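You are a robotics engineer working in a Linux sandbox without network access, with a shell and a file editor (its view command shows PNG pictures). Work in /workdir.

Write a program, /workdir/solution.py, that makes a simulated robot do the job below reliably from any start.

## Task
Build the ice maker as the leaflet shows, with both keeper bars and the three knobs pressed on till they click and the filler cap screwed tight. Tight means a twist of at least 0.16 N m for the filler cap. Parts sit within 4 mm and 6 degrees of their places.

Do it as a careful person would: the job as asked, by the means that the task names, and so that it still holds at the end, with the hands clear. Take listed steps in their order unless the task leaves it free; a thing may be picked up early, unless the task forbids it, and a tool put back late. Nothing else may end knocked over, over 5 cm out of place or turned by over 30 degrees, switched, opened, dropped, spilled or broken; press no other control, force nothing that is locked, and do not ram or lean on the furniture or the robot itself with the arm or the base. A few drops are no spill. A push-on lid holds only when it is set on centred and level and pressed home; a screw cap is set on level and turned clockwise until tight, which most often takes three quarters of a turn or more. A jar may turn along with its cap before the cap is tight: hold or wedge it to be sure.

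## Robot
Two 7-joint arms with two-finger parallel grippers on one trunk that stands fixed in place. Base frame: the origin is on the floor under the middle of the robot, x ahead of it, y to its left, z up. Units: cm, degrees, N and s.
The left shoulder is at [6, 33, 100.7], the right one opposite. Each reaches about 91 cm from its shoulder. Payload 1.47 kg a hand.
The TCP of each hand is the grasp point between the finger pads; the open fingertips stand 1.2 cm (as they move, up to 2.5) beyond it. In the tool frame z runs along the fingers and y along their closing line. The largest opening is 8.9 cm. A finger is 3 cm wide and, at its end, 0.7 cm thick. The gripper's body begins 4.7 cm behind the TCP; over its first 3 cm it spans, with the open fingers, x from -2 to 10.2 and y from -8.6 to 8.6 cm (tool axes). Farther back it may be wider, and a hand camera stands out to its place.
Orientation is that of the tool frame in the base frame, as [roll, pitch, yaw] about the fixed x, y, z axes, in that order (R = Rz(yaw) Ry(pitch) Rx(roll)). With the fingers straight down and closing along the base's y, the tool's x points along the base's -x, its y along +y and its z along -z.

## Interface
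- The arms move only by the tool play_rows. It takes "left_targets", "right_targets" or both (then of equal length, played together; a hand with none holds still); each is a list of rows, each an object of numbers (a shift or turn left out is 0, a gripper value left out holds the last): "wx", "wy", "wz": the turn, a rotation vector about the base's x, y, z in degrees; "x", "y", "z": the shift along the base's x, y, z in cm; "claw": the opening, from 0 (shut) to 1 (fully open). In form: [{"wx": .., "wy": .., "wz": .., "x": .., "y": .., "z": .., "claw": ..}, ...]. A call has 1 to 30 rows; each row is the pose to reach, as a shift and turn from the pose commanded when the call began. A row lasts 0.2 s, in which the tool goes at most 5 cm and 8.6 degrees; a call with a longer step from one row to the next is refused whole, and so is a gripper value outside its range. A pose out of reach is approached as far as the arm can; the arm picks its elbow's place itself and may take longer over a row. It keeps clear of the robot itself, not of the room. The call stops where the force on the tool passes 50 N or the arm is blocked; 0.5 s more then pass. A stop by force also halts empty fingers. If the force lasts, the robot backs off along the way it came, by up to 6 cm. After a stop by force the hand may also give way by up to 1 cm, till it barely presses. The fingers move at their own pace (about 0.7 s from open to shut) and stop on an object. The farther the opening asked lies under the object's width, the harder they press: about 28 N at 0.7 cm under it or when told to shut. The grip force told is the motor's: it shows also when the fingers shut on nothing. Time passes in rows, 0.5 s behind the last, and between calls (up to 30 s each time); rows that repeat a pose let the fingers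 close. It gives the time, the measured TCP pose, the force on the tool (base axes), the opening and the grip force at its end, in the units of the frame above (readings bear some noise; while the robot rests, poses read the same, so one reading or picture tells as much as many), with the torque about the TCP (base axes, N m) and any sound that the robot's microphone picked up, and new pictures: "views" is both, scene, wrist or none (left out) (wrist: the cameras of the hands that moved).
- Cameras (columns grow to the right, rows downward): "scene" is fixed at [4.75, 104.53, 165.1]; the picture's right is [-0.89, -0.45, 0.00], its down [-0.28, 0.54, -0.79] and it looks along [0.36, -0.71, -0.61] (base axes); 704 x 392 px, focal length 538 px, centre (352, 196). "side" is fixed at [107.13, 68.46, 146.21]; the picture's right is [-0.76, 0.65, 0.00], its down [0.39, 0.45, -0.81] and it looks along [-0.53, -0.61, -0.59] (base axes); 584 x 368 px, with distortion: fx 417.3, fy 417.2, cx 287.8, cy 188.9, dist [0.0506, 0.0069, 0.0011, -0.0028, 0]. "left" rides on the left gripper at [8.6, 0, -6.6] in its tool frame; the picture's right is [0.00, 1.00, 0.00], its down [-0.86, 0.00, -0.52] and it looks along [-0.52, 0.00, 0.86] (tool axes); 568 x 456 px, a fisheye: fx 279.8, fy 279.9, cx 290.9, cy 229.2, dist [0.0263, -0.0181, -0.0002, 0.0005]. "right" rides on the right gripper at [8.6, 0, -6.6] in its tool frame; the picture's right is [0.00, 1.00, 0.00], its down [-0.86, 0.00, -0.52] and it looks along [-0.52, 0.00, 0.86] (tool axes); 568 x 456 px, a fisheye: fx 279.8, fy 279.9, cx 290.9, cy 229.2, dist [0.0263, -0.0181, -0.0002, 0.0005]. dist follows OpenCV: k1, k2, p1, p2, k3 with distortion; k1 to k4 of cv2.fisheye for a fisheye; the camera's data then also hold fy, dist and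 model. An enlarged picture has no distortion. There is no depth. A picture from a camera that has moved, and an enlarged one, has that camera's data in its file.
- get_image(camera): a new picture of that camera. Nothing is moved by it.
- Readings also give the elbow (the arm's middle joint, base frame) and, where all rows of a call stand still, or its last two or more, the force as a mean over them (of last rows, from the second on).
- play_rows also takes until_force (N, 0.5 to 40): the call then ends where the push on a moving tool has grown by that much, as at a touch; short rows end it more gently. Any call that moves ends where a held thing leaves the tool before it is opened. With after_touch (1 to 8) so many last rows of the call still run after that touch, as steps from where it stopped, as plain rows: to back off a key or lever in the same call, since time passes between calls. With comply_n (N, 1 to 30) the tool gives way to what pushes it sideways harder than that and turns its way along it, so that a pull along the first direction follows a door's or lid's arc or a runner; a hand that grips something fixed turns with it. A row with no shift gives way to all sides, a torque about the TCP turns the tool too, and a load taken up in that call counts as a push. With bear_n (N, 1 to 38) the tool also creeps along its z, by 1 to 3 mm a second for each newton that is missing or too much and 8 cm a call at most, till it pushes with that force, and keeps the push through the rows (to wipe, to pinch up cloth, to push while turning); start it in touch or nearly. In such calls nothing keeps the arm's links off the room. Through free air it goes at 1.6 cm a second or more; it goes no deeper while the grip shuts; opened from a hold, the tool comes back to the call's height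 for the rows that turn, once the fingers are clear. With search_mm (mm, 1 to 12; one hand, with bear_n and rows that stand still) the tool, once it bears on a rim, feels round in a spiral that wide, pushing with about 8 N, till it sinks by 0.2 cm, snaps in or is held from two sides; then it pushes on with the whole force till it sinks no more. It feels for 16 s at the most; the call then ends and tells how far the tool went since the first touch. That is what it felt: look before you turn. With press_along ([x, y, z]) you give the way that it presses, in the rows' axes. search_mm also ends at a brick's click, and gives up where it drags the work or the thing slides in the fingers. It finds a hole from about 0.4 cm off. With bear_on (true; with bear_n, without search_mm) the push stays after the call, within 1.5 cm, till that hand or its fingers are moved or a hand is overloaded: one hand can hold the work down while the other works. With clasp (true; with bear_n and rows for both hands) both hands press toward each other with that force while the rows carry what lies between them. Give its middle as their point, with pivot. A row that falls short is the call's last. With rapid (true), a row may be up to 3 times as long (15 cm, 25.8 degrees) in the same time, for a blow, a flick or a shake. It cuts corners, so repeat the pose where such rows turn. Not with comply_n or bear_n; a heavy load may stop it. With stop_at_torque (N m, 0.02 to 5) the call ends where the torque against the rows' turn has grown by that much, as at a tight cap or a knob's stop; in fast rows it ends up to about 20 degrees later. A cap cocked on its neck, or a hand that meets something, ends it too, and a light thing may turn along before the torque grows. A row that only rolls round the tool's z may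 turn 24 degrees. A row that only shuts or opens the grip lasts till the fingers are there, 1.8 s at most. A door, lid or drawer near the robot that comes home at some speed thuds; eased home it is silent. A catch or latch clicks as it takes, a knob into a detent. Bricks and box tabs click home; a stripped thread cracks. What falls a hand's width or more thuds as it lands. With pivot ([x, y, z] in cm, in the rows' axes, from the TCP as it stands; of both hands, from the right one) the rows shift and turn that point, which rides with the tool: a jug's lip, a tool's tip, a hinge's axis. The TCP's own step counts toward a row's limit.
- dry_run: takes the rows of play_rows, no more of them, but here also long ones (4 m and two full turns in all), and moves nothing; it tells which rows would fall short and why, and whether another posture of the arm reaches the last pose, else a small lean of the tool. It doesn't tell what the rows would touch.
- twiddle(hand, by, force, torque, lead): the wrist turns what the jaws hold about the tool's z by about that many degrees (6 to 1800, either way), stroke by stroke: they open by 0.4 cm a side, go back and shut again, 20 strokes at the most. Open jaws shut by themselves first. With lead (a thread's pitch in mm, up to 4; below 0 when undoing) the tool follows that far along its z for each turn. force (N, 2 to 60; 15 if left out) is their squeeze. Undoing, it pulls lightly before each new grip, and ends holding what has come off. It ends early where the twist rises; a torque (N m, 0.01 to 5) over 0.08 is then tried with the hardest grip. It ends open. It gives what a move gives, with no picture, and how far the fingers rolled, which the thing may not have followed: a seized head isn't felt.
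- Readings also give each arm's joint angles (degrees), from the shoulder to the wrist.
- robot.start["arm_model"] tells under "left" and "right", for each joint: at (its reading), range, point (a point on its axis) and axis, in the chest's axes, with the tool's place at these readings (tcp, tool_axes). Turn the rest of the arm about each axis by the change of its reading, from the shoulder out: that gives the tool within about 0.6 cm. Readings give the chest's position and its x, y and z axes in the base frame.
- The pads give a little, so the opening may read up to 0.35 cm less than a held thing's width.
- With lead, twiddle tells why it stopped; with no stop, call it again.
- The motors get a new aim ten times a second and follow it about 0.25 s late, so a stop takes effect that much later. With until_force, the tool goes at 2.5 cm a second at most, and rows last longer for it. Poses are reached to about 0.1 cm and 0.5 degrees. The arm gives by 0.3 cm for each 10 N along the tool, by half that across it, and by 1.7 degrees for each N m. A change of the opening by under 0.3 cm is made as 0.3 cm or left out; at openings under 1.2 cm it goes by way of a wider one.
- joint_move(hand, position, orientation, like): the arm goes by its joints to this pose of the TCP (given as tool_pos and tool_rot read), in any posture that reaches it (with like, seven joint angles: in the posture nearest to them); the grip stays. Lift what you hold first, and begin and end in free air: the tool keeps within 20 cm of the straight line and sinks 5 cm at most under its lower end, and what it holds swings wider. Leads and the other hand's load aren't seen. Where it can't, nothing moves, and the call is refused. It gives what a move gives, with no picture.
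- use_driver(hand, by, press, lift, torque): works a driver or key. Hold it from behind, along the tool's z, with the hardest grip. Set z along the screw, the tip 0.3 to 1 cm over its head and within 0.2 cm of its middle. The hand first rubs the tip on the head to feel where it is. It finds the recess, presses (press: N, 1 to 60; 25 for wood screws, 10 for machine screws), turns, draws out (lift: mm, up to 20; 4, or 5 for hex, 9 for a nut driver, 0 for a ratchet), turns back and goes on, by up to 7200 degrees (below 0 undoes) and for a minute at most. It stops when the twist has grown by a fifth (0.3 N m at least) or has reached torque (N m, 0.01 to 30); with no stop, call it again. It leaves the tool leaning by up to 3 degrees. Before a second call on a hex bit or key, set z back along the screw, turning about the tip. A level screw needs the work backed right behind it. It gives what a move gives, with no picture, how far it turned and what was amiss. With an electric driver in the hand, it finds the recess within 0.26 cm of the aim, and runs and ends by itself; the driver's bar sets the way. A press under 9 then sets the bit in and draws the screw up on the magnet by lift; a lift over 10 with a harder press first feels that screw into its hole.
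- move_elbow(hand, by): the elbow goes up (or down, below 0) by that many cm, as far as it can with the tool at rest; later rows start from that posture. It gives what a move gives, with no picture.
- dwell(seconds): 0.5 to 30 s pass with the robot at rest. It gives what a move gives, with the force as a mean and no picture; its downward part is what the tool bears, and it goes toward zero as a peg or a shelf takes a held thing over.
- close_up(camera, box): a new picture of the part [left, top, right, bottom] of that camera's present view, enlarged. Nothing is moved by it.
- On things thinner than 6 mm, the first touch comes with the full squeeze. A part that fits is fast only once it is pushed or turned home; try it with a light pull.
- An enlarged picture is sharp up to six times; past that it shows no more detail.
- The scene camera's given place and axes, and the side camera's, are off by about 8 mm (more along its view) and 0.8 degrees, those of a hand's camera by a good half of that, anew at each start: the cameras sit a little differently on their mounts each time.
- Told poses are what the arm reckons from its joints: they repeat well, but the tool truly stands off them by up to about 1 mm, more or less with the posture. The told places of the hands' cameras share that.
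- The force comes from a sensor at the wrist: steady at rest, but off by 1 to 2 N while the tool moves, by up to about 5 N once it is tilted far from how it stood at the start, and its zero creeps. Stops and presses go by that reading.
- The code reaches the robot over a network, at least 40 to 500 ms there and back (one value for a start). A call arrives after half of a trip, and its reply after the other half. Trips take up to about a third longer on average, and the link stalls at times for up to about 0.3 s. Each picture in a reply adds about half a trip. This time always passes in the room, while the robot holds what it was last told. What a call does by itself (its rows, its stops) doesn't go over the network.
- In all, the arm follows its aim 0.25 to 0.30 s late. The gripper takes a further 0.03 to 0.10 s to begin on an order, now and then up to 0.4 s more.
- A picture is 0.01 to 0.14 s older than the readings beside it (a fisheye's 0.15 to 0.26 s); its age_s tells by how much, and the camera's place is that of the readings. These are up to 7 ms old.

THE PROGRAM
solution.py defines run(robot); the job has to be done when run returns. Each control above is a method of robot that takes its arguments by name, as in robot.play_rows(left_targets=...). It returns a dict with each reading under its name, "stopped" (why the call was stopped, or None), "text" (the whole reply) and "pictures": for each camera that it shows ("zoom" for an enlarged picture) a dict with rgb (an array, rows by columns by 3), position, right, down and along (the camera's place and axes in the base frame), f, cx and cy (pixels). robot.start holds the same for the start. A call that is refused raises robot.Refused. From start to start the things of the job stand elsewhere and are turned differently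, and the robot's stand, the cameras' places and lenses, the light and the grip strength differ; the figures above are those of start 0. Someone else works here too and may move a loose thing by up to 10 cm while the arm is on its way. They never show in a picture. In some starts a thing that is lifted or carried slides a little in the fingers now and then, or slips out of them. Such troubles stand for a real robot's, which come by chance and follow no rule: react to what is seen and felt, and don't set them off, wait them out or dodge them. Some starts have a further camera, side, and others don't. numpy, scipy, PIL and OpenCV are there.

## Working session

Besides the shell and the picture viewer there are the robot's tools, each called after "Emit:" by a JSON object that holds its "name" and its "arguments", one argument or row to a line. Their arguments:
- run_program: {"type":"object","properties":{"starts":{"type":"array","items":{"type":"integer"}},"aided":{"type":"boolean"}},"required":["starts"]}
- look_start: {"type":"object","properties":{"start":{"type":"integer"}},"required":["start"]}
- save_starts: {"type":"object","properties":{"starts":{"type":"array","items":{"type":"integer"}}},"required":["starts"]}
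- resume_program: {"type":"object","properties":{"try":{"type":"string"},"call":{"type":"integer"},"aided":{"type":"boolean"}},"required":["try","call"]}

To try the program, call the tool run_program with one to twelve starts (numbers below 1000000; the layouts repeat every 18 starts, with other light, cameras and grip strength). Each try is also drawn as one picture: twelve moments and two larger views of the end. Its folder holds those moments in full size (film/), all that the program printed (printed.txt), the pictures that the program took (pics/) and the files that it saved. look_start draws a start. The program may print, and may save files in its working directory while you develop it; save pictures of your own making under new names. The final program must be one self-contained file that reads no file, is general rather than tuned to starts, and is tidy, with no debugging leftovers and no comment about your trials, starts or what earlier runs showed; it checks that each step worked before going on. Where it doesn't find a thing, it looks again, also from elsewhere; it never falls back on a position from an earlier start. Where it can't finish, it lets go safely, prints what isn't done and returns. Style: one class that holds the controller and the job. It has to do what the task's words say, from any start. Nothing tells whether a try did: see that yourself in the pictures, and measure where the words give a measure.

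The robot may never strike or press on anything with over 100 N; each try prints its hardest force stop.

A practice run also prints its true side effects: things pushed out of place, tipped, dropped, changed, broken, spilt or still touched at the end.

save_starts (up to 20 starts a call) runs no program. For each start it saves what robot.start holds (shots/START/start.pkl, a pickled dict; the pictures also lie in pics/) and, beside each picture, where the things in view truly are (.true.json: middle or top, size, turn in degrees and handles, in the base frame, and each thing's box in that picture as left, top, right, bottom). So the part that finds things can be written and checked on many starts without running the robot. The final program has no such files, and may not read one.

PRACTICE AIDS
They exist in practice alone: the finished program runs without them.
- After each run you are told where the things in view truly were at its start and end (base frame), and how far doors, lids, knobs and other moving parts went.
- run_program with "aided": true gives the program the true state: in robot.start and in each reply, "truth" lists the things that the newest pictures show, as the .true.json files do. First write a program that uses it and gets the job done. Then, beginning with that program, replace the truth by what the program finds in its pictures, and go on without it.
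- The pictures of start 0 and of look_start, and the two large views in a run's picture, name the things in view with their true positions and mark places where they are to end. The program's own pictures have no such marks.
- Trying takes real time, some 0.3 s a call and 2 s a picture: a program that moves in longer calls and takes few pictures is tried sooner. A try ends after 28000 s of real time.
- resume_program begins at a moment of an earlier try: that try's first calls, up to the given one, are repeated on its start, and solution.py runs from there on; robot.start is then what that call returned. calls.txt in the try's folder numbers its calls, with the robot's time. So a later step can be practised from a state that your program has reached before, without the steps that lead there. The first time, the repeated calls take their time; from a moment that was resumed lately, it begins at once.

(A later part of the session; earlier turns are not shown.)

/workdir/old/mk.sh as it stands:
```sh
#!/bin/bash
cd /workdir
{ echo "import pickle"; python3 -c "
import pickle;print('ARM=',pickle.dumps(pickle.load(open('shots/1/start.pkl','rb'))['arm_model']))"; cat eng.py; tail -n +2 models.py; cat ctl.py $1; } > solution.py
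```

```bash
cd /workdir; ls; cat mk.sh; wc -l p*.py dbg.py; cat dbg.py
```

```text
ag.py
clean.py
ctx.sh
dbg.py
dev.py
e1.py
e2.py
ed.py
elb.py
ev.sh
fit1.pkl
fr.py
geo.py
gh.py
gs.py
held.pkl
kc.py
ke.py
kin.py
kn.py
ks.py
land.py
lc.sh
lg.sh
mk.sh
mkk.py
mock.py
old
p1_geometry.py
p2_vision.py
p3_job.py
pics
raw.py
ref.py
runs
sc.py
sheet.py
shots
show_truth.py
sim2.py
sim_elb.py
sl.py
solution.py
start0
t1.py
t10.py
t11.py
t2.py
t3.py
t4.py
t5.py
t6.py
t7.py
t8.py
t9.py
ta.py
tc.py
tf.py
tf2.py
th.py
tl.py
v
#!/bin/bash
cd /workdir
cat p1_geometry.py p2_vision.py p3_job.py > clean.py
if [ "$1" = final ]; then cp clean.py solution.py; else cat clean.py dbg.py > solution.py; fi
python -c "import solution" && wc -l clean.py
  330 p1_geometry.py
  323 p2_vision.py
 1152 p3_job.py
  142 dbg.py
 1947 total


# ======================= DEV ONLY =======================
import pickle, time, functools
LOG=[];PICS=[];CNT=[0]
import builtins
_LF=[]
def print(*a,**k):
    if not _LF: _LF.append(open('log.txt','w'))
    builtins.print(*a,**k,file=_LF[0]);_LF[0].flush()
    if a and isinstance(a[0],str) and a[0][:1] not in (' ','>') or a and str(a[0]).startswith('real'): builtins.print(*[str(x)[:160] for x in a],**k)
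NAMES={id(p.shape):p.name for p in (FRAME,DRAWER,TRAY,BAR,KNOB,COVER,STRAINER,CAP)}
NAMES.update({id(p.shape):p.name+n for p,n in zip(FALLEN,'Up Down 73 141 Side Over SideA SideB Side'.split())})
def _r(a,n=2): return np.round(np.array(a,float),n).tolist()
def _overlay(view,items):
    im=view.image.clip(0,255).astype(np.uint8).copy()
    for sh,m,others in items:
        i=visible_edges(view,sh,m,others)
        if not len(i): continue
        P,T=outline(sh.edges[i],m,view.camera[:3,3]);sl=max(1.1,.04/pixel_size(view,m));n,d,w=nearest_edges(view,P,T,round(2*sl))
        for p,dd,ww in zip(project(view,P),d,w): cv2.circle(im,(int(p[0]*16),int(p[1]*16)),10,(0,255,0) if abs(dd)<sl and ww>.08 else (255,0,0),-1,cv2.LINE_8,4)
    return im[...,::-1]
_fit=fit
def fit(view,shape,guess,spread,others=(),axes=None):
    f=_fit(view,shape,guess,spread,others,axes);name=NAMES.get(id(shape),'asm')
    if f:
        if not hasattr(view,'best'): view.best={}
        k=(name,tuple((f.pose[:2,3]//4).tolist())) if view.wide else name
        if k not in view.best or f.score>view.best[k][0].score: view.best[k]=(f,shape,others)
        if not view.wide and not QUIET[0]: _pf(name,f,guess,view)
    elif not view.wide and not QUIET[0]: print('    fit',name,'None')
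    return f
QUIET=[0]
def _pf(name,f,guess,view):
    print('    fit#%d %s at %s %s moved %s %s a%.2f n%d t%.2f k%s s%.2f'%(view.n,name,_r(f.pose[:3,3]),_r(turn_of(f.pose),1),_r(f.pose[:3,3]-guess[:3,3]),_r(turn_of(f.pose@inv(guess)),1),f.agreement,f.count,f.tint,None if f.key is None else round(f.key,2),f.score))
_mv=make_view
def make_view(picture,tool,mount,opening):
    v=_mv(picture,tool,mount,opening);CNT[0]+=1;v.n=CNT[0];v.wide=False;v.pic=picture;v.mount=mount;PICS.append(v);return v
class Proxy:
    def __init__(s,robot): s.r=robot;s.start=robot.start;s.Refused=robot.Refused;s.truth=None;s.n=0
    def __getattr__(s,name):
        def call(**kw):
            s.n+=1
            drop=name=='play_rows' and DROP[0] is not None
            if drop:
                key=[k for k in kw if k.endswith('targets')][0];rows=kw[key];k=2+int(DROP[0]*(len(rows)-2));rows=rows[:k+2];rows[min(k,len(rows)-1)]=dict(rows[min(k,len(rows)-1)],claw=DROP[1]);kw[key]=rows;DROP[0]=None
            try: r=getattr(s.r,name)(**kw)
            except s.Refused as e:
                print('  REFUSED',name,str(e)[:300]);raise
            if drop:
                print('  DROP at row',k,r['text'].count('thud'));r=s.r.play_rows(**{key:[{'claw':0}]});r['stopped']='the held thing left the tool (emulated)'
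            if name=='close_up': s.truth=r.get('truth');return r
            h=kw.get('hand') or ('right' if 'right_targets' in kw else 'left')
            extra=[l[:150] for l in r['text'].split('\n') if not l.startswith(('left_','right_','chest','t:')) and 'joints allow' not in l and 'stops so far' not in l]
            opt={k:v for k,v in kw.items() if k in('until_force','bear_n','search_mm','stop_at_torque')}
            print('   c%d %s %s %s %s F%s T%s w%.2f q%s e%s t%.0f %s %s'%(s.n,name[:5],h[0],_r(r[h+'_tool_pos']),_r(r[h+'_tool_rot'],1),_r(r[h+'_contact_force'],1),r[h+'_torque'],r[h+'_gripper_width'],[int(a) for a in r[h+'_joint angles']],[int(a) for a in r[h+'_elbow'][1:]],r['t'],opt or '',extra or '') if True else '')
            return r
        return call
J=IceMakerJob
def wrap(name,after=None,quiet=False):
    f=getattr(J,name)
    @functools.wraps(f)
    def g(self,*a,**k):
        if not quiet: print('>',name,*[x.name if hasattr(x,'name') else _r(x[:3,3],1)+[round(yaw_of(x))] if isinstance(x,np.ndarray) and x.shape==(4,4) else '' for x in a])
        r=f(self,*a,**k)
        if after: after(self,r,*a)
        return r
    setattr(J,name,g)
for n in 'lift_frame_to bring aim examine find_frame put_back check_seat push_drawer_home recover screw_cap tip_over'.split(): wrap(n)
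def _ov(self,v,*a): v.wide=True
wrap('overview',_ov,True)
def _lk(self,v,*a):
    v.left_at=self.left_at
    v.truth=self.robot.truth;v.hand=a[0];v.frame=self.frame;v.held=self.held and (self.held.part.name,self.held.pose.copy());v.built=[(p.name,s) for p,s in self.built]
    if v.truth and TRUTH: print('    truth#%d'%v.n,[(t['name'].split()[-1],t['centre'],t['yaw'],t['tilt']) for t in v.truth if 'centre' in t and norm(vec(*t['centre'])-np.mean(a[1],axis=0))<7 and 'board' not in t['name']])
wrap('look',_lk,True)
wrap('spot',lambda s,r,v,p,*c: print('  spot#%d'%v.n,[(NAMES[id(t.part.shape)],_r(t.pose[:3,3],1),round(yaw_of(t.pose)),round(float(t.score),2)) for t in r]),True)
wrap('calibrate',lambda s,r,h,a: print('  CAL',h,_r((inv(CAMERA_MOUNT)@s.mounts[h])[:3,3],3),_r(turn_of(inv(CAMERA_MOUNT)@s.mounts[h]),3),'frame',_r(s.frame[:3,3],3),round(yaw_of(s.frame),2)))
def _sv(s,r): print('  edge',s.edge,'wood',s.wood,'frame',_r(s.frame[:3,3]),yaw_of(s.frame));cv2.imwrite('map.png',(s.bare*160+s.seen*80).astype(np.uint8).T[::-1,::-1])
wrap('survey',_sv)
wrap('plan_pick',lambda s,r,p,*a: r and r[0] is not p and print('  HEMMED',p.name,_r((inv(s.frame)@r[1])[:3,3],1),'heading %.0f lean %.0f'%(heading_of(inv(s.frame)@r[1]@r[2]),angle_between(r[2][:3,2],-Z))),True)
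wrap('faces_right',lambda s,r,v: print('  faces_right',r),True)
wrap('lower',lambda s,r,*a: print('  LOWER rest %.2f'%r,'rel',_r((inv(s.frame)@s.held_pose())[:3,3])),True)
wrap('press_home',lambda s,r,*a: print('  PRESS',r),True)
wrap('measure_held',lambda s,r,v: print('  HELD',_r(s.held.pose[:3,3]),_r(turn_of(s.held.pose),1)),True)
_me=J.measure
def _measure(self,view,part,guess):
    QUIET[0]=1;r=_me(self,view,part,guess);QUIET[0]=0;name=NAMES[id(part.shape)]
    if not view.wide:
        if r: _pf(name,r,guess,view)
        elif name in getattr(view,'best',{}) and self.left_at is None: print('    REJECTED',end='');_pf(name,view.best[name][0],guess,view)
    return r
J.measure=_measure
_ls=least_squares
def least_squares(*a,**k):
    r=_ls(*a,**k);print('  cal cost %.1f'%r.cost);return r
TRUTH=True
DROP=[None,0];TUMBLE=False;KNOB_OFF=0
P_DROP={};P_AIM={};LATE=.55
_carry=J.carry
def carry(self,*a):
    import zlib
    if not hasattr(self,'rng'): self.rng=np.random.default_rng(zlib.crc32(self.robot.start['pictures']['scene']['rgb'].tobytes()));self.drops={};self.tumbled=set()
    p=self.held.part;k=(p.name,len(self.built));up=p is UPRIGHT[p.name]
    if TUMBLE and up and not p.is_long and k not in self.tumbled:
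        self.tumbled.add(k);place=self.vacant[self.rng.integers(len(self.vacant))]
        az=np.degrees(np.arctan2(place[1]+33,place[0]-6))
        g=downward(place+7*Z,180+az+self.rng.uniform(-30,30),70)@self.held.pose
        _carry(self,g);self.move_held(shifted(g,(place[2]+3.5-g[2,3])*Z));self.set_opening('right',p.width+2);self.move('right',shifted(self.tool('right'),5*Z));self.set_opening('right',0);print('  TUMBLED')
        raise RuntimeError('tumbled')
    if p is not FRAME and up and self.drops.get(k,0)<(2 if p.is_long else 1) and self.rng.random()<P_DROP.get(p.name,0):
        self.drops[k]=self.drops.get(k,0)+1;DROP[:]=self.rng.uniform(LATE,1),min(1,(p.width+2)/FULL_OPENING)
    return _carry(self,*a)
J.carry=carry
_aim=J.aim;AIMED=set()
def aim(self,seat):
    p=self.held.part;k=(p.name,len(self.built));drop=k not in AIMED and p is not DRAWER and self.rng.random()<P_AIM.get(p.name,0);AIMED.add(k)
    if drop and self.rng.random()<.3: self.move_held(between(self.held_pose(),self.aim_pose(seat),self.rng.random()))
    else:
        _aim(self,seat)
        if drop: self.move_held(between(self.held_pose(),self.frame@seat@(pose(-1.8*Y) if p is KNOB else pose(2.2*Z)),self.rng.random()))
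    if drop:
        print('  DROP at aim',_r((inv(self.frame)@self.held_pose())[:3,3]));self.set_opening(p.hand,p.width+2);self.move(p.hand,shifted(self.tool(p.hand),4*Z));self.set_opening(p.hand,0);self.held.pose=self.held.pose@pose(-4*Z)
        raise RuntimeError('it slipped out (emulated)')
    if p is KNOB and KNOB_OFF:
        o=self.rng.normal(size=3)*KNOB_OFF*vec(1,0,1);print('  KNOB_OFF',_r(o));self.held.pose=self.held.pose@pose(o)
J.aim=aim
_grasp=J.grasp;FLIPPED=set()
def grasp(self,part,lying,grip):
    if TUMBLE and (part is FALLEN[2] or part is FALLEN[4]) and part.name not in FLIPPED:
        FLIPPED.add(part.name);print('  FLIPPING')
        part,lying,grip=self.plan_grip(part,lying@pose(turn=Z*180),None)
    return _grasp(self,part,lying,grip)
J.grasp=grasp
def run(robot):
    t=time.time();job=J(Proxy(robot))
    try: job.run()
    finally:
        for v in PICS:
            cv2.imwrite('f%03d.jpg'%v.n,_overlay(v,[(sh,f.pose,o) for f,sh,o in getattr(v,'best',{}).values() if not v.wide or f.agreement>.5]),[1,92])
        pickle.dump([dict(n=v.n,pic=dict(v.pic,rgb=cv2.imencode('.png',v.pic['rgb'])[1]),tool=v.tool,mount=v.mount,opening=v.opening,truth=v.truth,hand=v.hand,frame=v.frame,held=v.held,built=v.built,left_at=v.left_at,wide=v.wide,best={k:f.pose for k,(f,_,_) in getattr(v,'best',{}).items()}) for v in PICS],open('views.pkl','wb'))
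        print('real %.0f s, cpu %.0f s, pictures %d, calls %d'%(time.time()-t,time.process_time(),CNT[0],job.robot.n))
```

```bash
cd /workdir; ls runs/026_start111 | head -20; ls runs/026_start111 | wc -l; wc -l runs/026_start111/log.txt; cut -c1-220 runs/026_start111/log.txt | tail -150
```

```text
calls.txt
f001.jpg
f002.jpg
f003.jpg
f004.jpg
f005.jpg
f006.jpg
f007.jpg
f008.jpg
f009.jpg
f010.jpg
f011.jpg
f012.jpg
f013.jpg
f014.jpg
f015.jpg
f016.jpg
f017.jpg
f018.jpg
f019.jpg
74
553 runs/026_start111/log.txt
   c241 play_ r [47.52, -3.91, 98.02] [171.8, 2.6, 3.9] F[0.3, 0.1, 0.1] T[-0.01, 0.04, -0.02] w4.67 q[-79, -42, 94, 96, 35, 85, 5] e[-12, 121] t488  
   c242 joint r [41.41, 5.91, 97.99] [-179.9, -20.1, -0.2] F[0.2, -0.1, 0.7] T[0.0, 0.04, 0.0] w4.67 q[-45, -33, 87, 116, 25, 51, 32] e[-17, 125] t489  
   c243 play_ r [41.33, 6.0, 96.85] [179.8, -19.7, 0.0] F[0.1, 0.2, 0.6] T[-0.04, 0.04, -0.01] w8.87 q[-46, -34, 89, 117, 25, 51, 32] e[-17, 124] t490  
    truth#41 [('frame', [47.2, 6.0, 80.0], 0.0, 0), ('drawer', [47.1, 5.3, 76.7], 0.0, 0)]
> bring keeper bar [0.0, -6.3, 9.2, 0]
   c245 play_ r [41.31, -1.6, 96.85] [-179.8, -20.1, 0.3] F[-0.1, 0.0, 0.8] T[-0.02, 0.03, 0.0] w8.87 q[-32, -32, 72, 130, 25, 46, 25] e[-21, 126] t494  
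    truth#42 [('bar', [47.3, -5.2, 74.6], -176.0, 0)]
  spot#42 [('keeper bar', [43.9, -0.5, 82.9], 0, 1.2), ('keeper barSide', [48.5, -4.5, 80.9], 4, 1.18)]
> examine keeper bar [48.5, -4.5, 80.9, 4] [47.3, -0.3, 86.8, 0]
   c247 play_ r [41.27, -1.57, 97.97] [-179.9, -20.2, 0.3] F[0.0, 0.0, 0.6] T[-0.02, 0.03, -0.01] w8.87 q[-31, -33, 70, 129, 25, 48, 25] e[-21, 126] t514  
   c248 joint r [45.52, -4.43, 97.97] [173.0, 0.1, 4.2] F[0.5, -0.2, 0.1] T[0.01, 0.08, -0.02] w8.87 q[-70, -42, 87, 104, 35, 81, 5] e[-12, 122] t516  
   c249 play_ r [45.56, -4.42, 90.08] [173.4, -0.2, 3.6] F[0.3, -0.1, 0.1] T[0.0, 0.05, -0.01] w3.19 q[-71, -45, 95, 112, 41, 71, 3] e[-11, 120] t517  
    truth#43 [('bar', [47.3, -5.2, 74.6], -176.0, 0)]
    fit#43 keeper barSide at [47.75, -4.76, 79.47] [-7.2, 3.5, 3.8] moved [-0.79, -0.26, -1.39] [-0.5, 3.6, -0.3] a0.78 n267 t1.00 k1.0 s1.07
   c251 play_ r [48.09, -3.94, 89.52] [172.6, 3.7, 3.6] F[0.3, -0.2, 0.1] T[0.03, 0.04, -0.01] w3.19 q[-83, -46, 101, 103, 41, 76, 3] e[-10, 120] t518  
   c252 play_ r [48.16, -3.98, 85.41] [173.1, 4.0, 3.6] F[0.2, -0.6, 1.4] T[0.01, 0.05, -0.01] w3.15 q[-84, -49, 105, 105, 44, 72, 1] e[-9, 118] t521 {'until_force': 5} ["stopped in row 2 (right hand): the force on the t
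keeper bar: the fingers met something
> recover 
   c253 play_ r [48.13, -3.94, 85.38] [173.1, 4.0, 3.6] F[0.2, -0.2, 0.0] T[0.02, 0.03, -0.01] w4.67 q[-84, -49, 105, 105, 44, 72, 1] e[-9, 118] t522  
   c254 play_ r [48.07, -3.91, 89.48] [172.7, 3.7, 3.6] F[0.3, -0.2, -0.1] T[0.02, 0.04, -0.02] w4.67 q[-83, -46, 101, 103, 41, 76, 3] e[-10, 120] t524  
> find_frame 
   c255 play_ r [48.12, -3.94, 98.03] [172.8, 3.6, 3.5] F[0.4, -0.3, 0.0] T[0.02, 0.06, -0.02] w4.67 q[-82, -41, 96, 95, 35, 86, 5] e[-12, 122] t525  
   c256 joint r [41.45, 5.94, 97.99] [-179.8, -20.0, -0.2] F[0.0, -0.1, 0.5] T[0.0, 0.03, 0.01] w4.67 q[-45, -33, 87, 116, 24, 51, 32] e[-17, 125] t527  
   c257 play_ r [41.38, 5.96, 96.84] [179.5, -19.9, 0.1] F[-0.2, -0.1, 0.6] T[0.0, 0.02, 0.01] w8.87 q[-46, -34, 89, 117, 25, 50, 32] e[-17, 125] t528  
    truth#44 [('frame', [47.2, 6.0, 80.0], 0.0, 0), ('drawer', [47.1, 5.3, 76.7], 0.0, 0)]
> bring keeper bar [0.0, -6.3, 9.2, 0]
   c259 play_ r [41.25, -1.48, 96.84] [-179.6, -20.1, -0.1] F[-0.2, 0.3, 0.7] T[-0.05, 0.04, -0.01] w8.87 q[-32, -32, 72, 130, 25, 46, 26] e[-21, 126] t531  
    truth#45 [('bar', [47.3, -5.2, 74.6], -176.0, 0)]
  spot#45 [('keeper barSide', [48.7, -4.4, 80.8], -176, 1.19), ('keeper barSide', [42.3, -0.5, 87.4], 0, 1.18)]
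> examine keeper bar [48.7, -4.4, 80.8, -176] [47.2, -0.3, 86.8, 0]
   c261 play_ r [41.35, -1.47, 97.96] [-179.6, -20.1, 0.0] F[-0.1, 0.1, 0.4] T[-0.03, 0.02, 0.0] w8.87 q[-31, -32, 70, 129, 24, 48, 25] e[-21, 126] t550  
   c262 joint r [45.67, -4.3, 98.01] [173.1, -0.2, 4.2] F[0.2, -0.3, 0.1] T[0.01, 0.03, -0.01] w8.87 q[-70, -42, 87, 104, 35, 80, 5] e[-12, 122] t552  
   c263 play_ r [45.76, -4.5, 89.89] [173.3, 0.0, 3.7] F[0.3, 0.1, 0.3] T[-0.02, 0.05, -0.01] w3.15 q[-72, -45, 95, 112, 41, 71, 3] e[-11, 121] t553  
    truth#46 [('bar', [47.3, -5.2, 74.6], -176.0, 0)]
   c265 play_ r [46.05, -10.32, 92.76] [173.3, 0.0, 4.3] F[0.3, -0.2, 0.2] T[0.01, 0.06, -0.01] w3.19 q[-69, -42, 86, 117, 37, 71, -2] e[-12, 122] t555  
    truth#47 [('bar', [47.3, -5.2, 74.6], -176.0, 0)]
    fit#47 keeper barSide at [47.88, -6.29, 80.13] [-1.1, -11.5, -175.5] moved [-0.81, -1.85, -0.66] [-0.8, 1.0, 0.1] a0.85 n230 t0.89 kNone s0.98
   c267 play_ r [47.93, -5.35, 89.18] [172.8, 1.0, 3.8] F[0.2, -0.1, 0.2] T[-0.01, 0.04, -0.01] w3.19 q[-79, -45, 99, 108, 41, 71, 2] e[-10, 120] t556  
   c268 play_ r [47.93, -5.75, 84.66] [172.5, 0.7, 4.3] F[0.4, -0.2, 1.5] T[0.03, 0.06, -0.01] w3.15 q[-80, -48, 103, 112, 44, 66, 0] e[-9, 119] t559 {'until_force': 5} ["stopped in row 3 (right hand): the force on the t
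keeper bar: the fingers met something
> recover 
   c269 play_ r [47.93, -5.79, 84.69] [172.5, 0.7, 4.2] F[0.6, -1.6, 1.1] T[0.0, 0.05, -0.01] w4.64 q[-80, -48, 103, 112, 44, 66, 0] e[-9, 119] t560  
   c270 play_ r [47.93, -5.27, 89.2] [172.8, 0.9, 3.8] F[0.2, -0.2, 0.0] T[0.02, 0.03, -0.01] w4.67 q[-79, -45, 99, 108, 41, 71, 2] e[-10, 120] t562  
> find_frame 
   c271 play_ r [47.91, -5.31, 97.98] [172.8, 0.8, 3.8] F[0.5, -0.2, 0.1] T[0.02, 0.07, -0.02] w4.67 q[-77, -40, 92, 100, 34, 81, 4] e[-13, 122] t563  
   c272 joint r [41.46, 5.97, 97.98] [179.9, -20.1, -0.3] F[0.1, 0.1, 0.6] T[-0.02, 0.04, 0.0] w4.67 q[-46, -33, 88, 116, 24, 52, 33] e[-17, 125] t565  
   c273 play_ r [41.34, 6.02, 96.91] [-180.0, -20.1, 0.2] F[0.1, 0.2, 0.7] T[-0.04, 0.05, 0.0] w8.87 q[-46, -33, 89, 117, 25, 50, 32] e[-17, 125] t566  
    truth#48 [('frame', [47.2, 6.3, 80.0], 0.0, 0), ('drawer', [47.1, 5.5, 76.7], 0.0, 0)]
> bring keeper bar [0.0, -6.3, 9.2, 0]
   c275 play_ r [41.25, -1.59, 96.78] [180.0, -19.8, 0.3] F[-0.5, 0.2, 0.6] T[-0.04, -0.02, -0.02] w8.87 q[-32, -32, 72, 130, 25, 46, 25] e[-21, 126] t569  
    truth#49 [('bar', [47.3, -5.2, 74.6], -176.0, 0)]
  spot#49 [('keeper barSide', [42.4, -0.3, 87.4], 0, 1.22), ('keeper barSide', [48.0, -4.4, 80.8], 4, 1.19)]
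> examine keeper bar [48.0, -4.4, 80.8, 4] [47.2, -0.1, 86.8, 0]
   c277 play_ r [41.28, -1.5, 98.04] [-180.0, -19.8, 0.2] F[0.0, 0.2, 0.4] T[-0.05, 0.03, -0.01] w8.87 q[-31, -32, 70, 128, 24, 49, 25] e[-21, 126] t589  
   c278 joint r [44.99, -4.34, 97.94] [173.4, -0.4, 4.0] F[0.3, -0.2, 0.1] T[0.02, 0.04, -0.01] w8.87 q[-68, -43, 85, 106, 37, 81, 4] e[-12, 122] t591  
   c279 play_ r [44.98, -4.44, 90.04] [173.0, -0.5, 4.5] F[0.2, -0.2, 0.3] T[0.02, 0.04, 0.0] w3.19 q[-69, -46, 93, 113, 42, 71, 2] e[-11, 120] t592  
    truth#50 [('bar', [47.3, -5.2, 74.6], -176.0, 0)]
   c281 play_ r [45.4, -10.32, 92.74] [173.7, -0.6, 4.0] F[0.2, -0.1, 0.1] T[0.0, 0.04, -0.01] w3.19 q[-66, -43, 84, 119, 39, 71, -3] e[-12, 122] t594  
    truth#51 [('bar', [47.3, -5.2, 74.6], -176.0, 0)]
    fit#51 keeper barSide at [47.67, -6.26, 80.08] [-7.4, 0.2, 4.1] moved [-0.35, -1.83, -0.73] [-0.7, 0.9, -0.1] a0.81 n250 t0.89 k0.2 s0.97
   c283 play_ r [42.16, -4.43, 96.86] [179.7, -19.8, 0.1] F[0.0, -0.2, 0.5] T[0.01, 0.02, 0.01] w8.87 q[-43, -54, 71, 130, 49, 59, 5] e[-13, 119] t596  
    truth#52 [('bar', [47.3, -5.2, 74.6], -176.0, 0)]
  spot#52 [('keeper bar', [47.2, -5.3, 74.0], 4, 1.36), ('keeper barSide', [47.0, -0.8, 86.9], 0, 1.16)]
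> examine keeper bar [47.2, -5.3, 74.0, 4] [47.2, -0.1, 86.8, 0]
   c285 play_ r [44.29, -5.52, 89.66] [-179.8, -0.2, 3.8] F[-0.1, 0.1, 0.4] T[-0.04, 0.01, 0.01] w2.83 q[-67, -42, 90, 120, 47, 67, -2] e[-12, 122] t620  
    truth#53 [('bar', [47.3, -5.2, 74.6], -176.0, 0)]
    fit#53 keeper bar at [47.22, -5.3, 73.99] [0.0, -0.0, 4.0] moved [0.03, 0.04, 0.0] [0.0, 0.0, -0.1] a1.00 n276 t1.00 k1.0 s1.36
   c287 play_ r [47.17, -5.31, 89.78] [179.8, 0.3, 3.9] F[0.1, -0.2, 0.3] T[0.01, 0.02, 0.0] w2.83 q[-75, -43, 95, 113, 46, 69, -2] e[-11, 121] t626  
   c288 play_ r [47.27, -5.28, 84.38] [-179.8, -0.1, 4.0] F[-0.1, -0.1, 1.8] T[0.02, 0.01, 0.01] w2.83 q[-78, -45, 102, 116, 51, 62, -5] e[-10, 120] t629 {'until_force': 5} ["stopped in row 3 (right hand): the force on t
keeper bar: the fingers met something
> recover 
   c289 play_ r [47.27, -5.33, 84.36] [-179.9, -0.1, 4.0] F[0.2, -1.5, 0.2] T[-0.07, 0.03, 0.0] w4.31 q[-78, -45, 102, 116, 51, 62, -5] e[-10, 120] t630  
   c290 play_ r [47.1, -5.27, 89.76] [179.8, 0.3, 4.0] F[0.2, 0.0, 0.1] T[-0.02, 0.03, 0.0] w4.35 q[-75, -42, 95, 114, 46, 69, -2] e[-12, 121] t632  
> find_frame 
   c291 play_ r [47.15, -5.31, 98.08] [179.9, 0.2, 4.0] F[0.2, -0.3, 0.5] T[0.02, 0.03, 0.0] w4.35 q[-72, -38, 87, 106, 39, 78, 1] e[-14, 123] t634  
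   c292 joint r [41.37, 6.26, 97.99] [180.0, -20.2, -0.2] F[-0.1, -0.1, 0.5] T[-0.01, 0.02, 0.02] w4.35 q[-46, -33, 88, 116, 24, 52, 33] e[-17, 125] t635  
   c293 play_ r [41.42, 6.18, 96.88] [179.7, -19.7, 0.3] F[-0.2, 0.0, 0.6] T[-0.03, 0.01, 0.01] w8.87 q[-47, -33, 90, 116, 25, 50, 32] e[-17, 125] t637  
    truth#54 [('frame', [47.2, 6.7, 80.0], 0.0, 0), ('drawer', [47.1, 5.9, 76.7], 0.0, 0)]
> bring keeper bar [0.0, -6.3, 9.2, 0]
   c295 play_ r [41.32, -1.54, 96.79] [-179.6, -20.2, -0.3] F[-0.4, 0.0, 0.7] T[-0.02, 0.0, 0.01] w8.87 q[-32, -32, 72, 130, 25, 46, 26] e[-21, 126] t640  
    truth#55 [('bar', [47.3, -5.2, 74.6], -176.0, 0)]
  spot#55 [('keeper barSide', [48.7, -4.4, 80.7], 4, 1.17), ('keeper barSide', [45.1, -4.7, 80.9], -176, 1.17)]
> examine keeper bar [42.4, -0.5, 87.3, 0] [47.2, 0.3, 86.8, 0]
   c297 play_ r [39.35, -0.46, 96.54] [179.9, 0.3, 0.3] F[0.2, 0.0, 0.1] T[-0.01, 0.02, 0.0] w3.12 q[-49, -19, 86, 116, 21, 66, 27] e[-22, 128] t663  
    truth#56 []
    fit#56 keeper barSide at [43.55, 0.25, 86.57] [-1.5, -1.6, 0.1] moved [1.15, 0.74, -0.76] [-1.5, -1.6, -0.0] a0.79 n240 t1.00 k1.0 s1.13
   c299 play_ r [43.38, 0.42, 93.76] [178.6, -1.6, 0.2] F[0.0, -0.1, 0.2] T[-0.02, 0.0, 0.01] w3.12 q[-69, -24, 103, 112, 24, 63, 24] e[-18, 126] t665  
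   c300 play_ r [43.44, 0.33, 88.72] [178.2, -1.9, 0.3] F[0.2, -0.1, 0.4] T[0.0, 0.03, 0.0] w3.12 q[-73, -28, 109, 115, 29, 57, 21] e[-16, 125] t668 {'until_force': 5} 
   c301 play_ r [43.44, 0.33, 88.73] [178.2, -1.9, 0.3] F[0.2, -0.1, 0.3] T[-0.01, 0.03, 0.0] w0.00 q[-73, -28, 109, 115, 29, 57, 21] e[-16, 125] t669  
keeper bar: the grip missed
> recover 
   c302 play_ r [43.44, 0.33, 88.73] [178.2, -1.9, 0.3] F[0.2, -0.1, 0.2] T[-0.01, 0.03, 0.0] w1.48 q[-73, -28, 109, 115, 29, 57, 21] e[-16, 125] t670  
   c303 play_ r [43.41, 0.42, 93.82] [178.6, -1.6, 0.2] F[0.2, -0.2, 0.2] T[0.02, 0.03, 0.01] w1.48 q[-69, -25, 103, 111, 24, 63, 23] e[-18, 126] t672  
> find_frame 
   c304 play_ r [41.39, 6.67, 96.83] [-179.9, -19.8, 0.0] F[0.1, -0.2, 0.4] T[0.0, 0.03, 0.02] w8.87 q[-48, -30, 92, 116, 20, 49, 36] e[-18, 126] t674  
    truth#57 [('frame', [47.2, 6.7, 80.0], 0.0, 0), ('drawer', [47.1, 5.9, 76.7], 0.0, 0)]
> bring keeper bar [0.0, -6.3, 9.2, 0]
   c306 play_ r [41.39, 6.59, 97.94] [-179.9, -19.7, 0.0] F[0.0, 0.2, 0.3] T[-0.06, 0.03, 0.0] w8.87 q[-47, -29, 90, 115, 19, 50, 36] e[-18, 126] t677  
   c307 joint r [41.38, -1.53, 98.07] [-179.9, -20.2, -0.2] F[0.0, 0.2, 0.5] T[-0.06, 0.02, 0.0] w8.87 q[-35, -40, 72, 128, 33, 52, 19] e[-18, 124] t678  
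   c308 play_ r [41.19, -1.51, 96.76] [179.7, -19.8, 0.5] F[0.0, 0.1, 0.4] T[-0.04, 0.02, 0.0] w8.87 q[-36, -39, 74, 129, 33, 50, 19] e[-18, 124] t679  
    truth#58 [('bar', [47.3, -5.2, 74.6], -176.0, 0)]
  spot#58 [('keeper bar', [47.7, 0.3, 82.4], 0, 1.18), ('keeper barSide', [46.2, -4.5, 80.8], -176, 1.15)]
> examine keeper bar [47.7, 0.3, 82.4, 0] [47.2, 0.5, 86.8, 0]
   c310 play_ r [44.78, 0.37, 92.14] [-179.8, 0.2, 0.1] F[-0.1, 0.1, 0.2] T[-0.03, -0.02, 0.0] w2.75 q[-74, -31, 104, 110, 33, 65, 16] e[-15, 125] t706  
    truth#59 [('tray', [47.3, 5.5, 82.3], 0.0, 90)]
   c312 play_ r [44.8, -5.75, 94.23] [-179.7, 0.1, 0.1] F[0.0, -0.2, 0.1] T[0.0, -0.01, 0.0] w2.75 q[-64, -24, 91, 117, 28, 65, 14] e[-19, 127] t708  
    truth#60 [('tray', [47.3, 5.5, 82.3], 0.0, 90)]
   c314 play_ r [41.85, 0.33, 96.89] [179.7, -20.1, 0.1] F[0.1, 0.0, 0.3] T[-0.03, 0.04, 0.01] w8.87 q[-39, -37, 78, 125, 31, 50, 23] e[-18, 124] t710  
    truth#61 [('drawer', [47.1, 5.9, 76.7], 0.0, 0), ('bar', [47.3, -5.2, 74.6], -176.0, 0)]
  spot#61 [('keeper bar', [47.2, -5.3, 74.0], 4, 1.19), ('keeper barSide', [46.1, 11.3, 86.7], -179, 1.17)]
> examine keeper bar [47.2, -5.3, 74.0, 4] [47.2, 0.5, 86.8, 0]
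   c316 play_ r [41.9, 0.37, 97.96] [179.7, -20.1, 0.1] F[-0.2, 0.1, 0.5] T[-0.03, 0.0, 0.01] w8.87 q[-39, -38, 76, 124, 31, 52, 22] e[-18, 124] t731  
   c317 joint r [44.19, -5.49, 98.02] [180.0, -0.1, 4.3] F[0.2, 0.0, 0.1] T[-0.02, 0.03, 0.0] w8.87 q[-63, -41, 80, 112, 41, 79, 0] e[-13, 123] t733  
   c318 play_ r [44.24, -5.54, 89.65] [180.0, 0.1, 3.9] F[0.0, -0.1, 0.2] T[-0.01, 0.0, 0.01] w2.75 q[-67, -44, 90, 119, 48, 69, -2] e[-12, 121] t734  
    truth#62 [('bar', [47.3, -5.2, 74.6], -176.0, 0)]
    fit#62 keeper bar at [47.18, -5.27, 73.99] [0.0, -0.0, 4.1] moved [-0.01, 0.02, 0.0] [0.0, -0.0, -0.0] a1.00 n276 t1.00 k1.0 s1.36
   c320 play_ r [47.22, -5.23, 89.78] [180.0, 0.1, 4.3] F[0.0, -0.2, 0.1] T[0.0, 0.0, 0.0] w2.75 q[-75, -44, 95, 113, 47, 70, -3] e[-11, 121] t735  
   c321 play_ r [47.15, -5.26, 84.24] [180.0, 0.1, 4.4] F[0.1, 0.0, 0.0] T[-0.02, 0.01, 0.0] w2.75 q[-78, -47, 102, 116, 52, 63, -6] e[-10, 119] t739 {'until_force': 5} ["stopped in row 3 (right hand): the force on the t
keeper bar: the fingers met something
> recover 
   c322 play_ r [47.16, -5.25, 84.24] [180.0, 0.1, 4.4] F[0.1, -0.2, 0.2] T[0.0, 0.0, 0.0] w4.28 q[-78, -47, 102, 116, 52, 63, -6] e[-10, 119] t740  
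   c323 play_ r [47.19, -5.24, 89.78] [180.0, 0.0, 3.9] F[0.0, 0.0, 0.1] T[-0.03, 0.0, 0.0] w4.28 q[-75, -43, 95, 114, 47, 69, -2] e[-11, 121] t742  
> find_frame 
   c324 play_ r [47.24, -5.3, 98.08] [-179.9, -0.1, 3.9] F[0.1, -0.2, -0.1] T[0.0, 0.0, 0.0] w4.28 q[-72, -39, 87, 106, 40, 78, 0] e[-13, 123] t743  
   c325 joint r [41.33, 6.78, 98.03] [180.0, -20.1, 0.0] F[-0.5, 0.5, 1.0] T[-0.09, -0.01, -0.03] w4.28 q[-47, -33, 89, 115, 24, 52, 33] e[-17, 125] t744  
   c326 play_ r [41.39, 6.73, 96.85] [-180.0, -20.1, 0.0] F[-0.2, 0.1, 0.6] T[-0.03, 0.01, 0.01] w8.87 q[-47, -34, 90, 116, 25, 50, 33] e[-17, 124] t746  
    truth#63 [('frame', [47.2, 7.4, 80.0], 0.0, 0), ('drawer', [47.1, 6.6, 76.7], 0.0, 0)]
> bring keeper bar [0.0, -6.3, 9.2, 0]
   c328 play_ r [41.37, 6.75, 97.94] [-180.0, -20.1, 0.0] F[0.0, 0.3, 0.4] T[-0.06, 0.01, -0.01] w8.87 q[-47, -33, 89, 115, 24, 52, 33] e[-17, 125] t749  
   c329 joint r [41.37, -1.52, 98.04] [-179.8, -20.1, 0.0] F[-0.3, 0.1, 0.5] T[-0.04, -0.01, -0.01] w8.87 q[-35, -40, 72, 128, 33, 52, 19] e[-18, 124] t750  
   c330 play_ r [41.23, -1.5, 96.83] [179.8, -19.8, 0.1] F[-0.1, -0.1, 0.6] T[-0.02, 0.03, 0.01] w8.87 q[-36, -39, 74, 129, 33, 50, 19] e[-18, 124] t752  
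    truth#64 [('bar', [47.3, -5.2, 74.6], -176.0, 0)]
  spot#64 [('keeper barSide', [47.7, 0.6, 86.6], 0, 1.2), ('keeper barSide', [42.5, 0.6, 87.1], 0, 1.19)]
> examine keeper bar [47.7, 0.6, 86.6, 0] [47.3, 1.0, 86.8, 0]
   c332 play_ r [44.83, 0.6, 95.74] [-179.5, 0.1, 0.5] F[-0.2, -0.2, 0.3] T[0.01, -0.03, 0.0] w3.15 q[-72, -29, 101, 106, 31, 70, 18] e[-16, 125] t776  
    truth#65 []
    fit#65 keeper barSide at [47.98, 0.99, 86.56] [-0.0, 0.1, 0.5] moved [0.25, 0.35, -0.05] [-0.5, 0.0, 0.1] a0.83 n174 t1.00 k1.0 s1.18
   c334 play_ r [47.93, 1.0, 93.68] [-179.9, -0.2, 0.5] F[-0.1, 0.1, 0.2] T[-0.03, -0.02, 0.0] w3.15 q[-82, -34, 107, 101, 34, 70, 15] e[-14, 123] t778  
   c335 play_ r [48.02, 0.96, 88.82] [179.8, 0.2, 0.5] F[-0.1, 0.2, 0.2] T[-0.05, -0.03, 0.0] w3.15 q[-84, -38, 111, 104, 39, 65, 12] e[-12, 122] t781 {'until_force': 5} 
   c336 play_ r [47.97, 1.04, 88.83] [179.8, 0.2, 0.5] F[0.0, 0.0, 0.2] T[-0.02, -0.02, 0.0] w0.00 q[-84, -38, 111, 104, 39, 65, 12] e[-12, 122] t782  
keeper bar: the grip missed
> recover 
   c337 play_ r [47.97, 1.03, 88.83] [179.8, 0.2, 0.5] F[-0.1, -0.1, 0.2] T[0.0, -0.02, 0.0] w1.48 q[-84, -38, 111, 104, 39, 65, 12] e[-12, 122] t783  
   c338 play_ r [47.91, 0.94, 93.72] [-179.9, -0.3, 0.4] F[0.0, 0.0, 0.1] T[-0.01, -0.01, 0.0] w1.48 q[-82, -34, 107, 102, 35, 70, 14] e[-14, 123] t785  
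Stopped: keeper bar has failed too often
   c339 play_ r [47.95, 0.95, 97.96] [-179.9, -0.3, 0.4] F[0.1, 0.0, 0.0] T[-0.01, 0.0, 0.0] w1.48 q[-81, -32, 104, 97, 32, 75, 16] e[-15, 124] t786  
   c340 joint r [42.02, -29.99, 104.05] [-180.0, -0.1, 0.0] F[0.0, 0.1, 0.1] T[-0.03, -0.01, 0.0] w1.48 q[-72, -50, 53, 124, 37, 91, -31] e[-12, 121] t788  
   c341 play_ r [41.99, -30.01, 103.95] [180.0, 0.1, 0.0] F[0.0, 0.1, 0.2] T[-0.04, 0.0, 0.0] w1.48 q[-72, -50, 53, 124, 37, 91, -31] e[-12, 121] t789  
Not done: keeper bar, knob, cover, strainer, filler cap, screwing the cap tight
real 1548 s, cpu 319 s, pictures 65, calls 341
```

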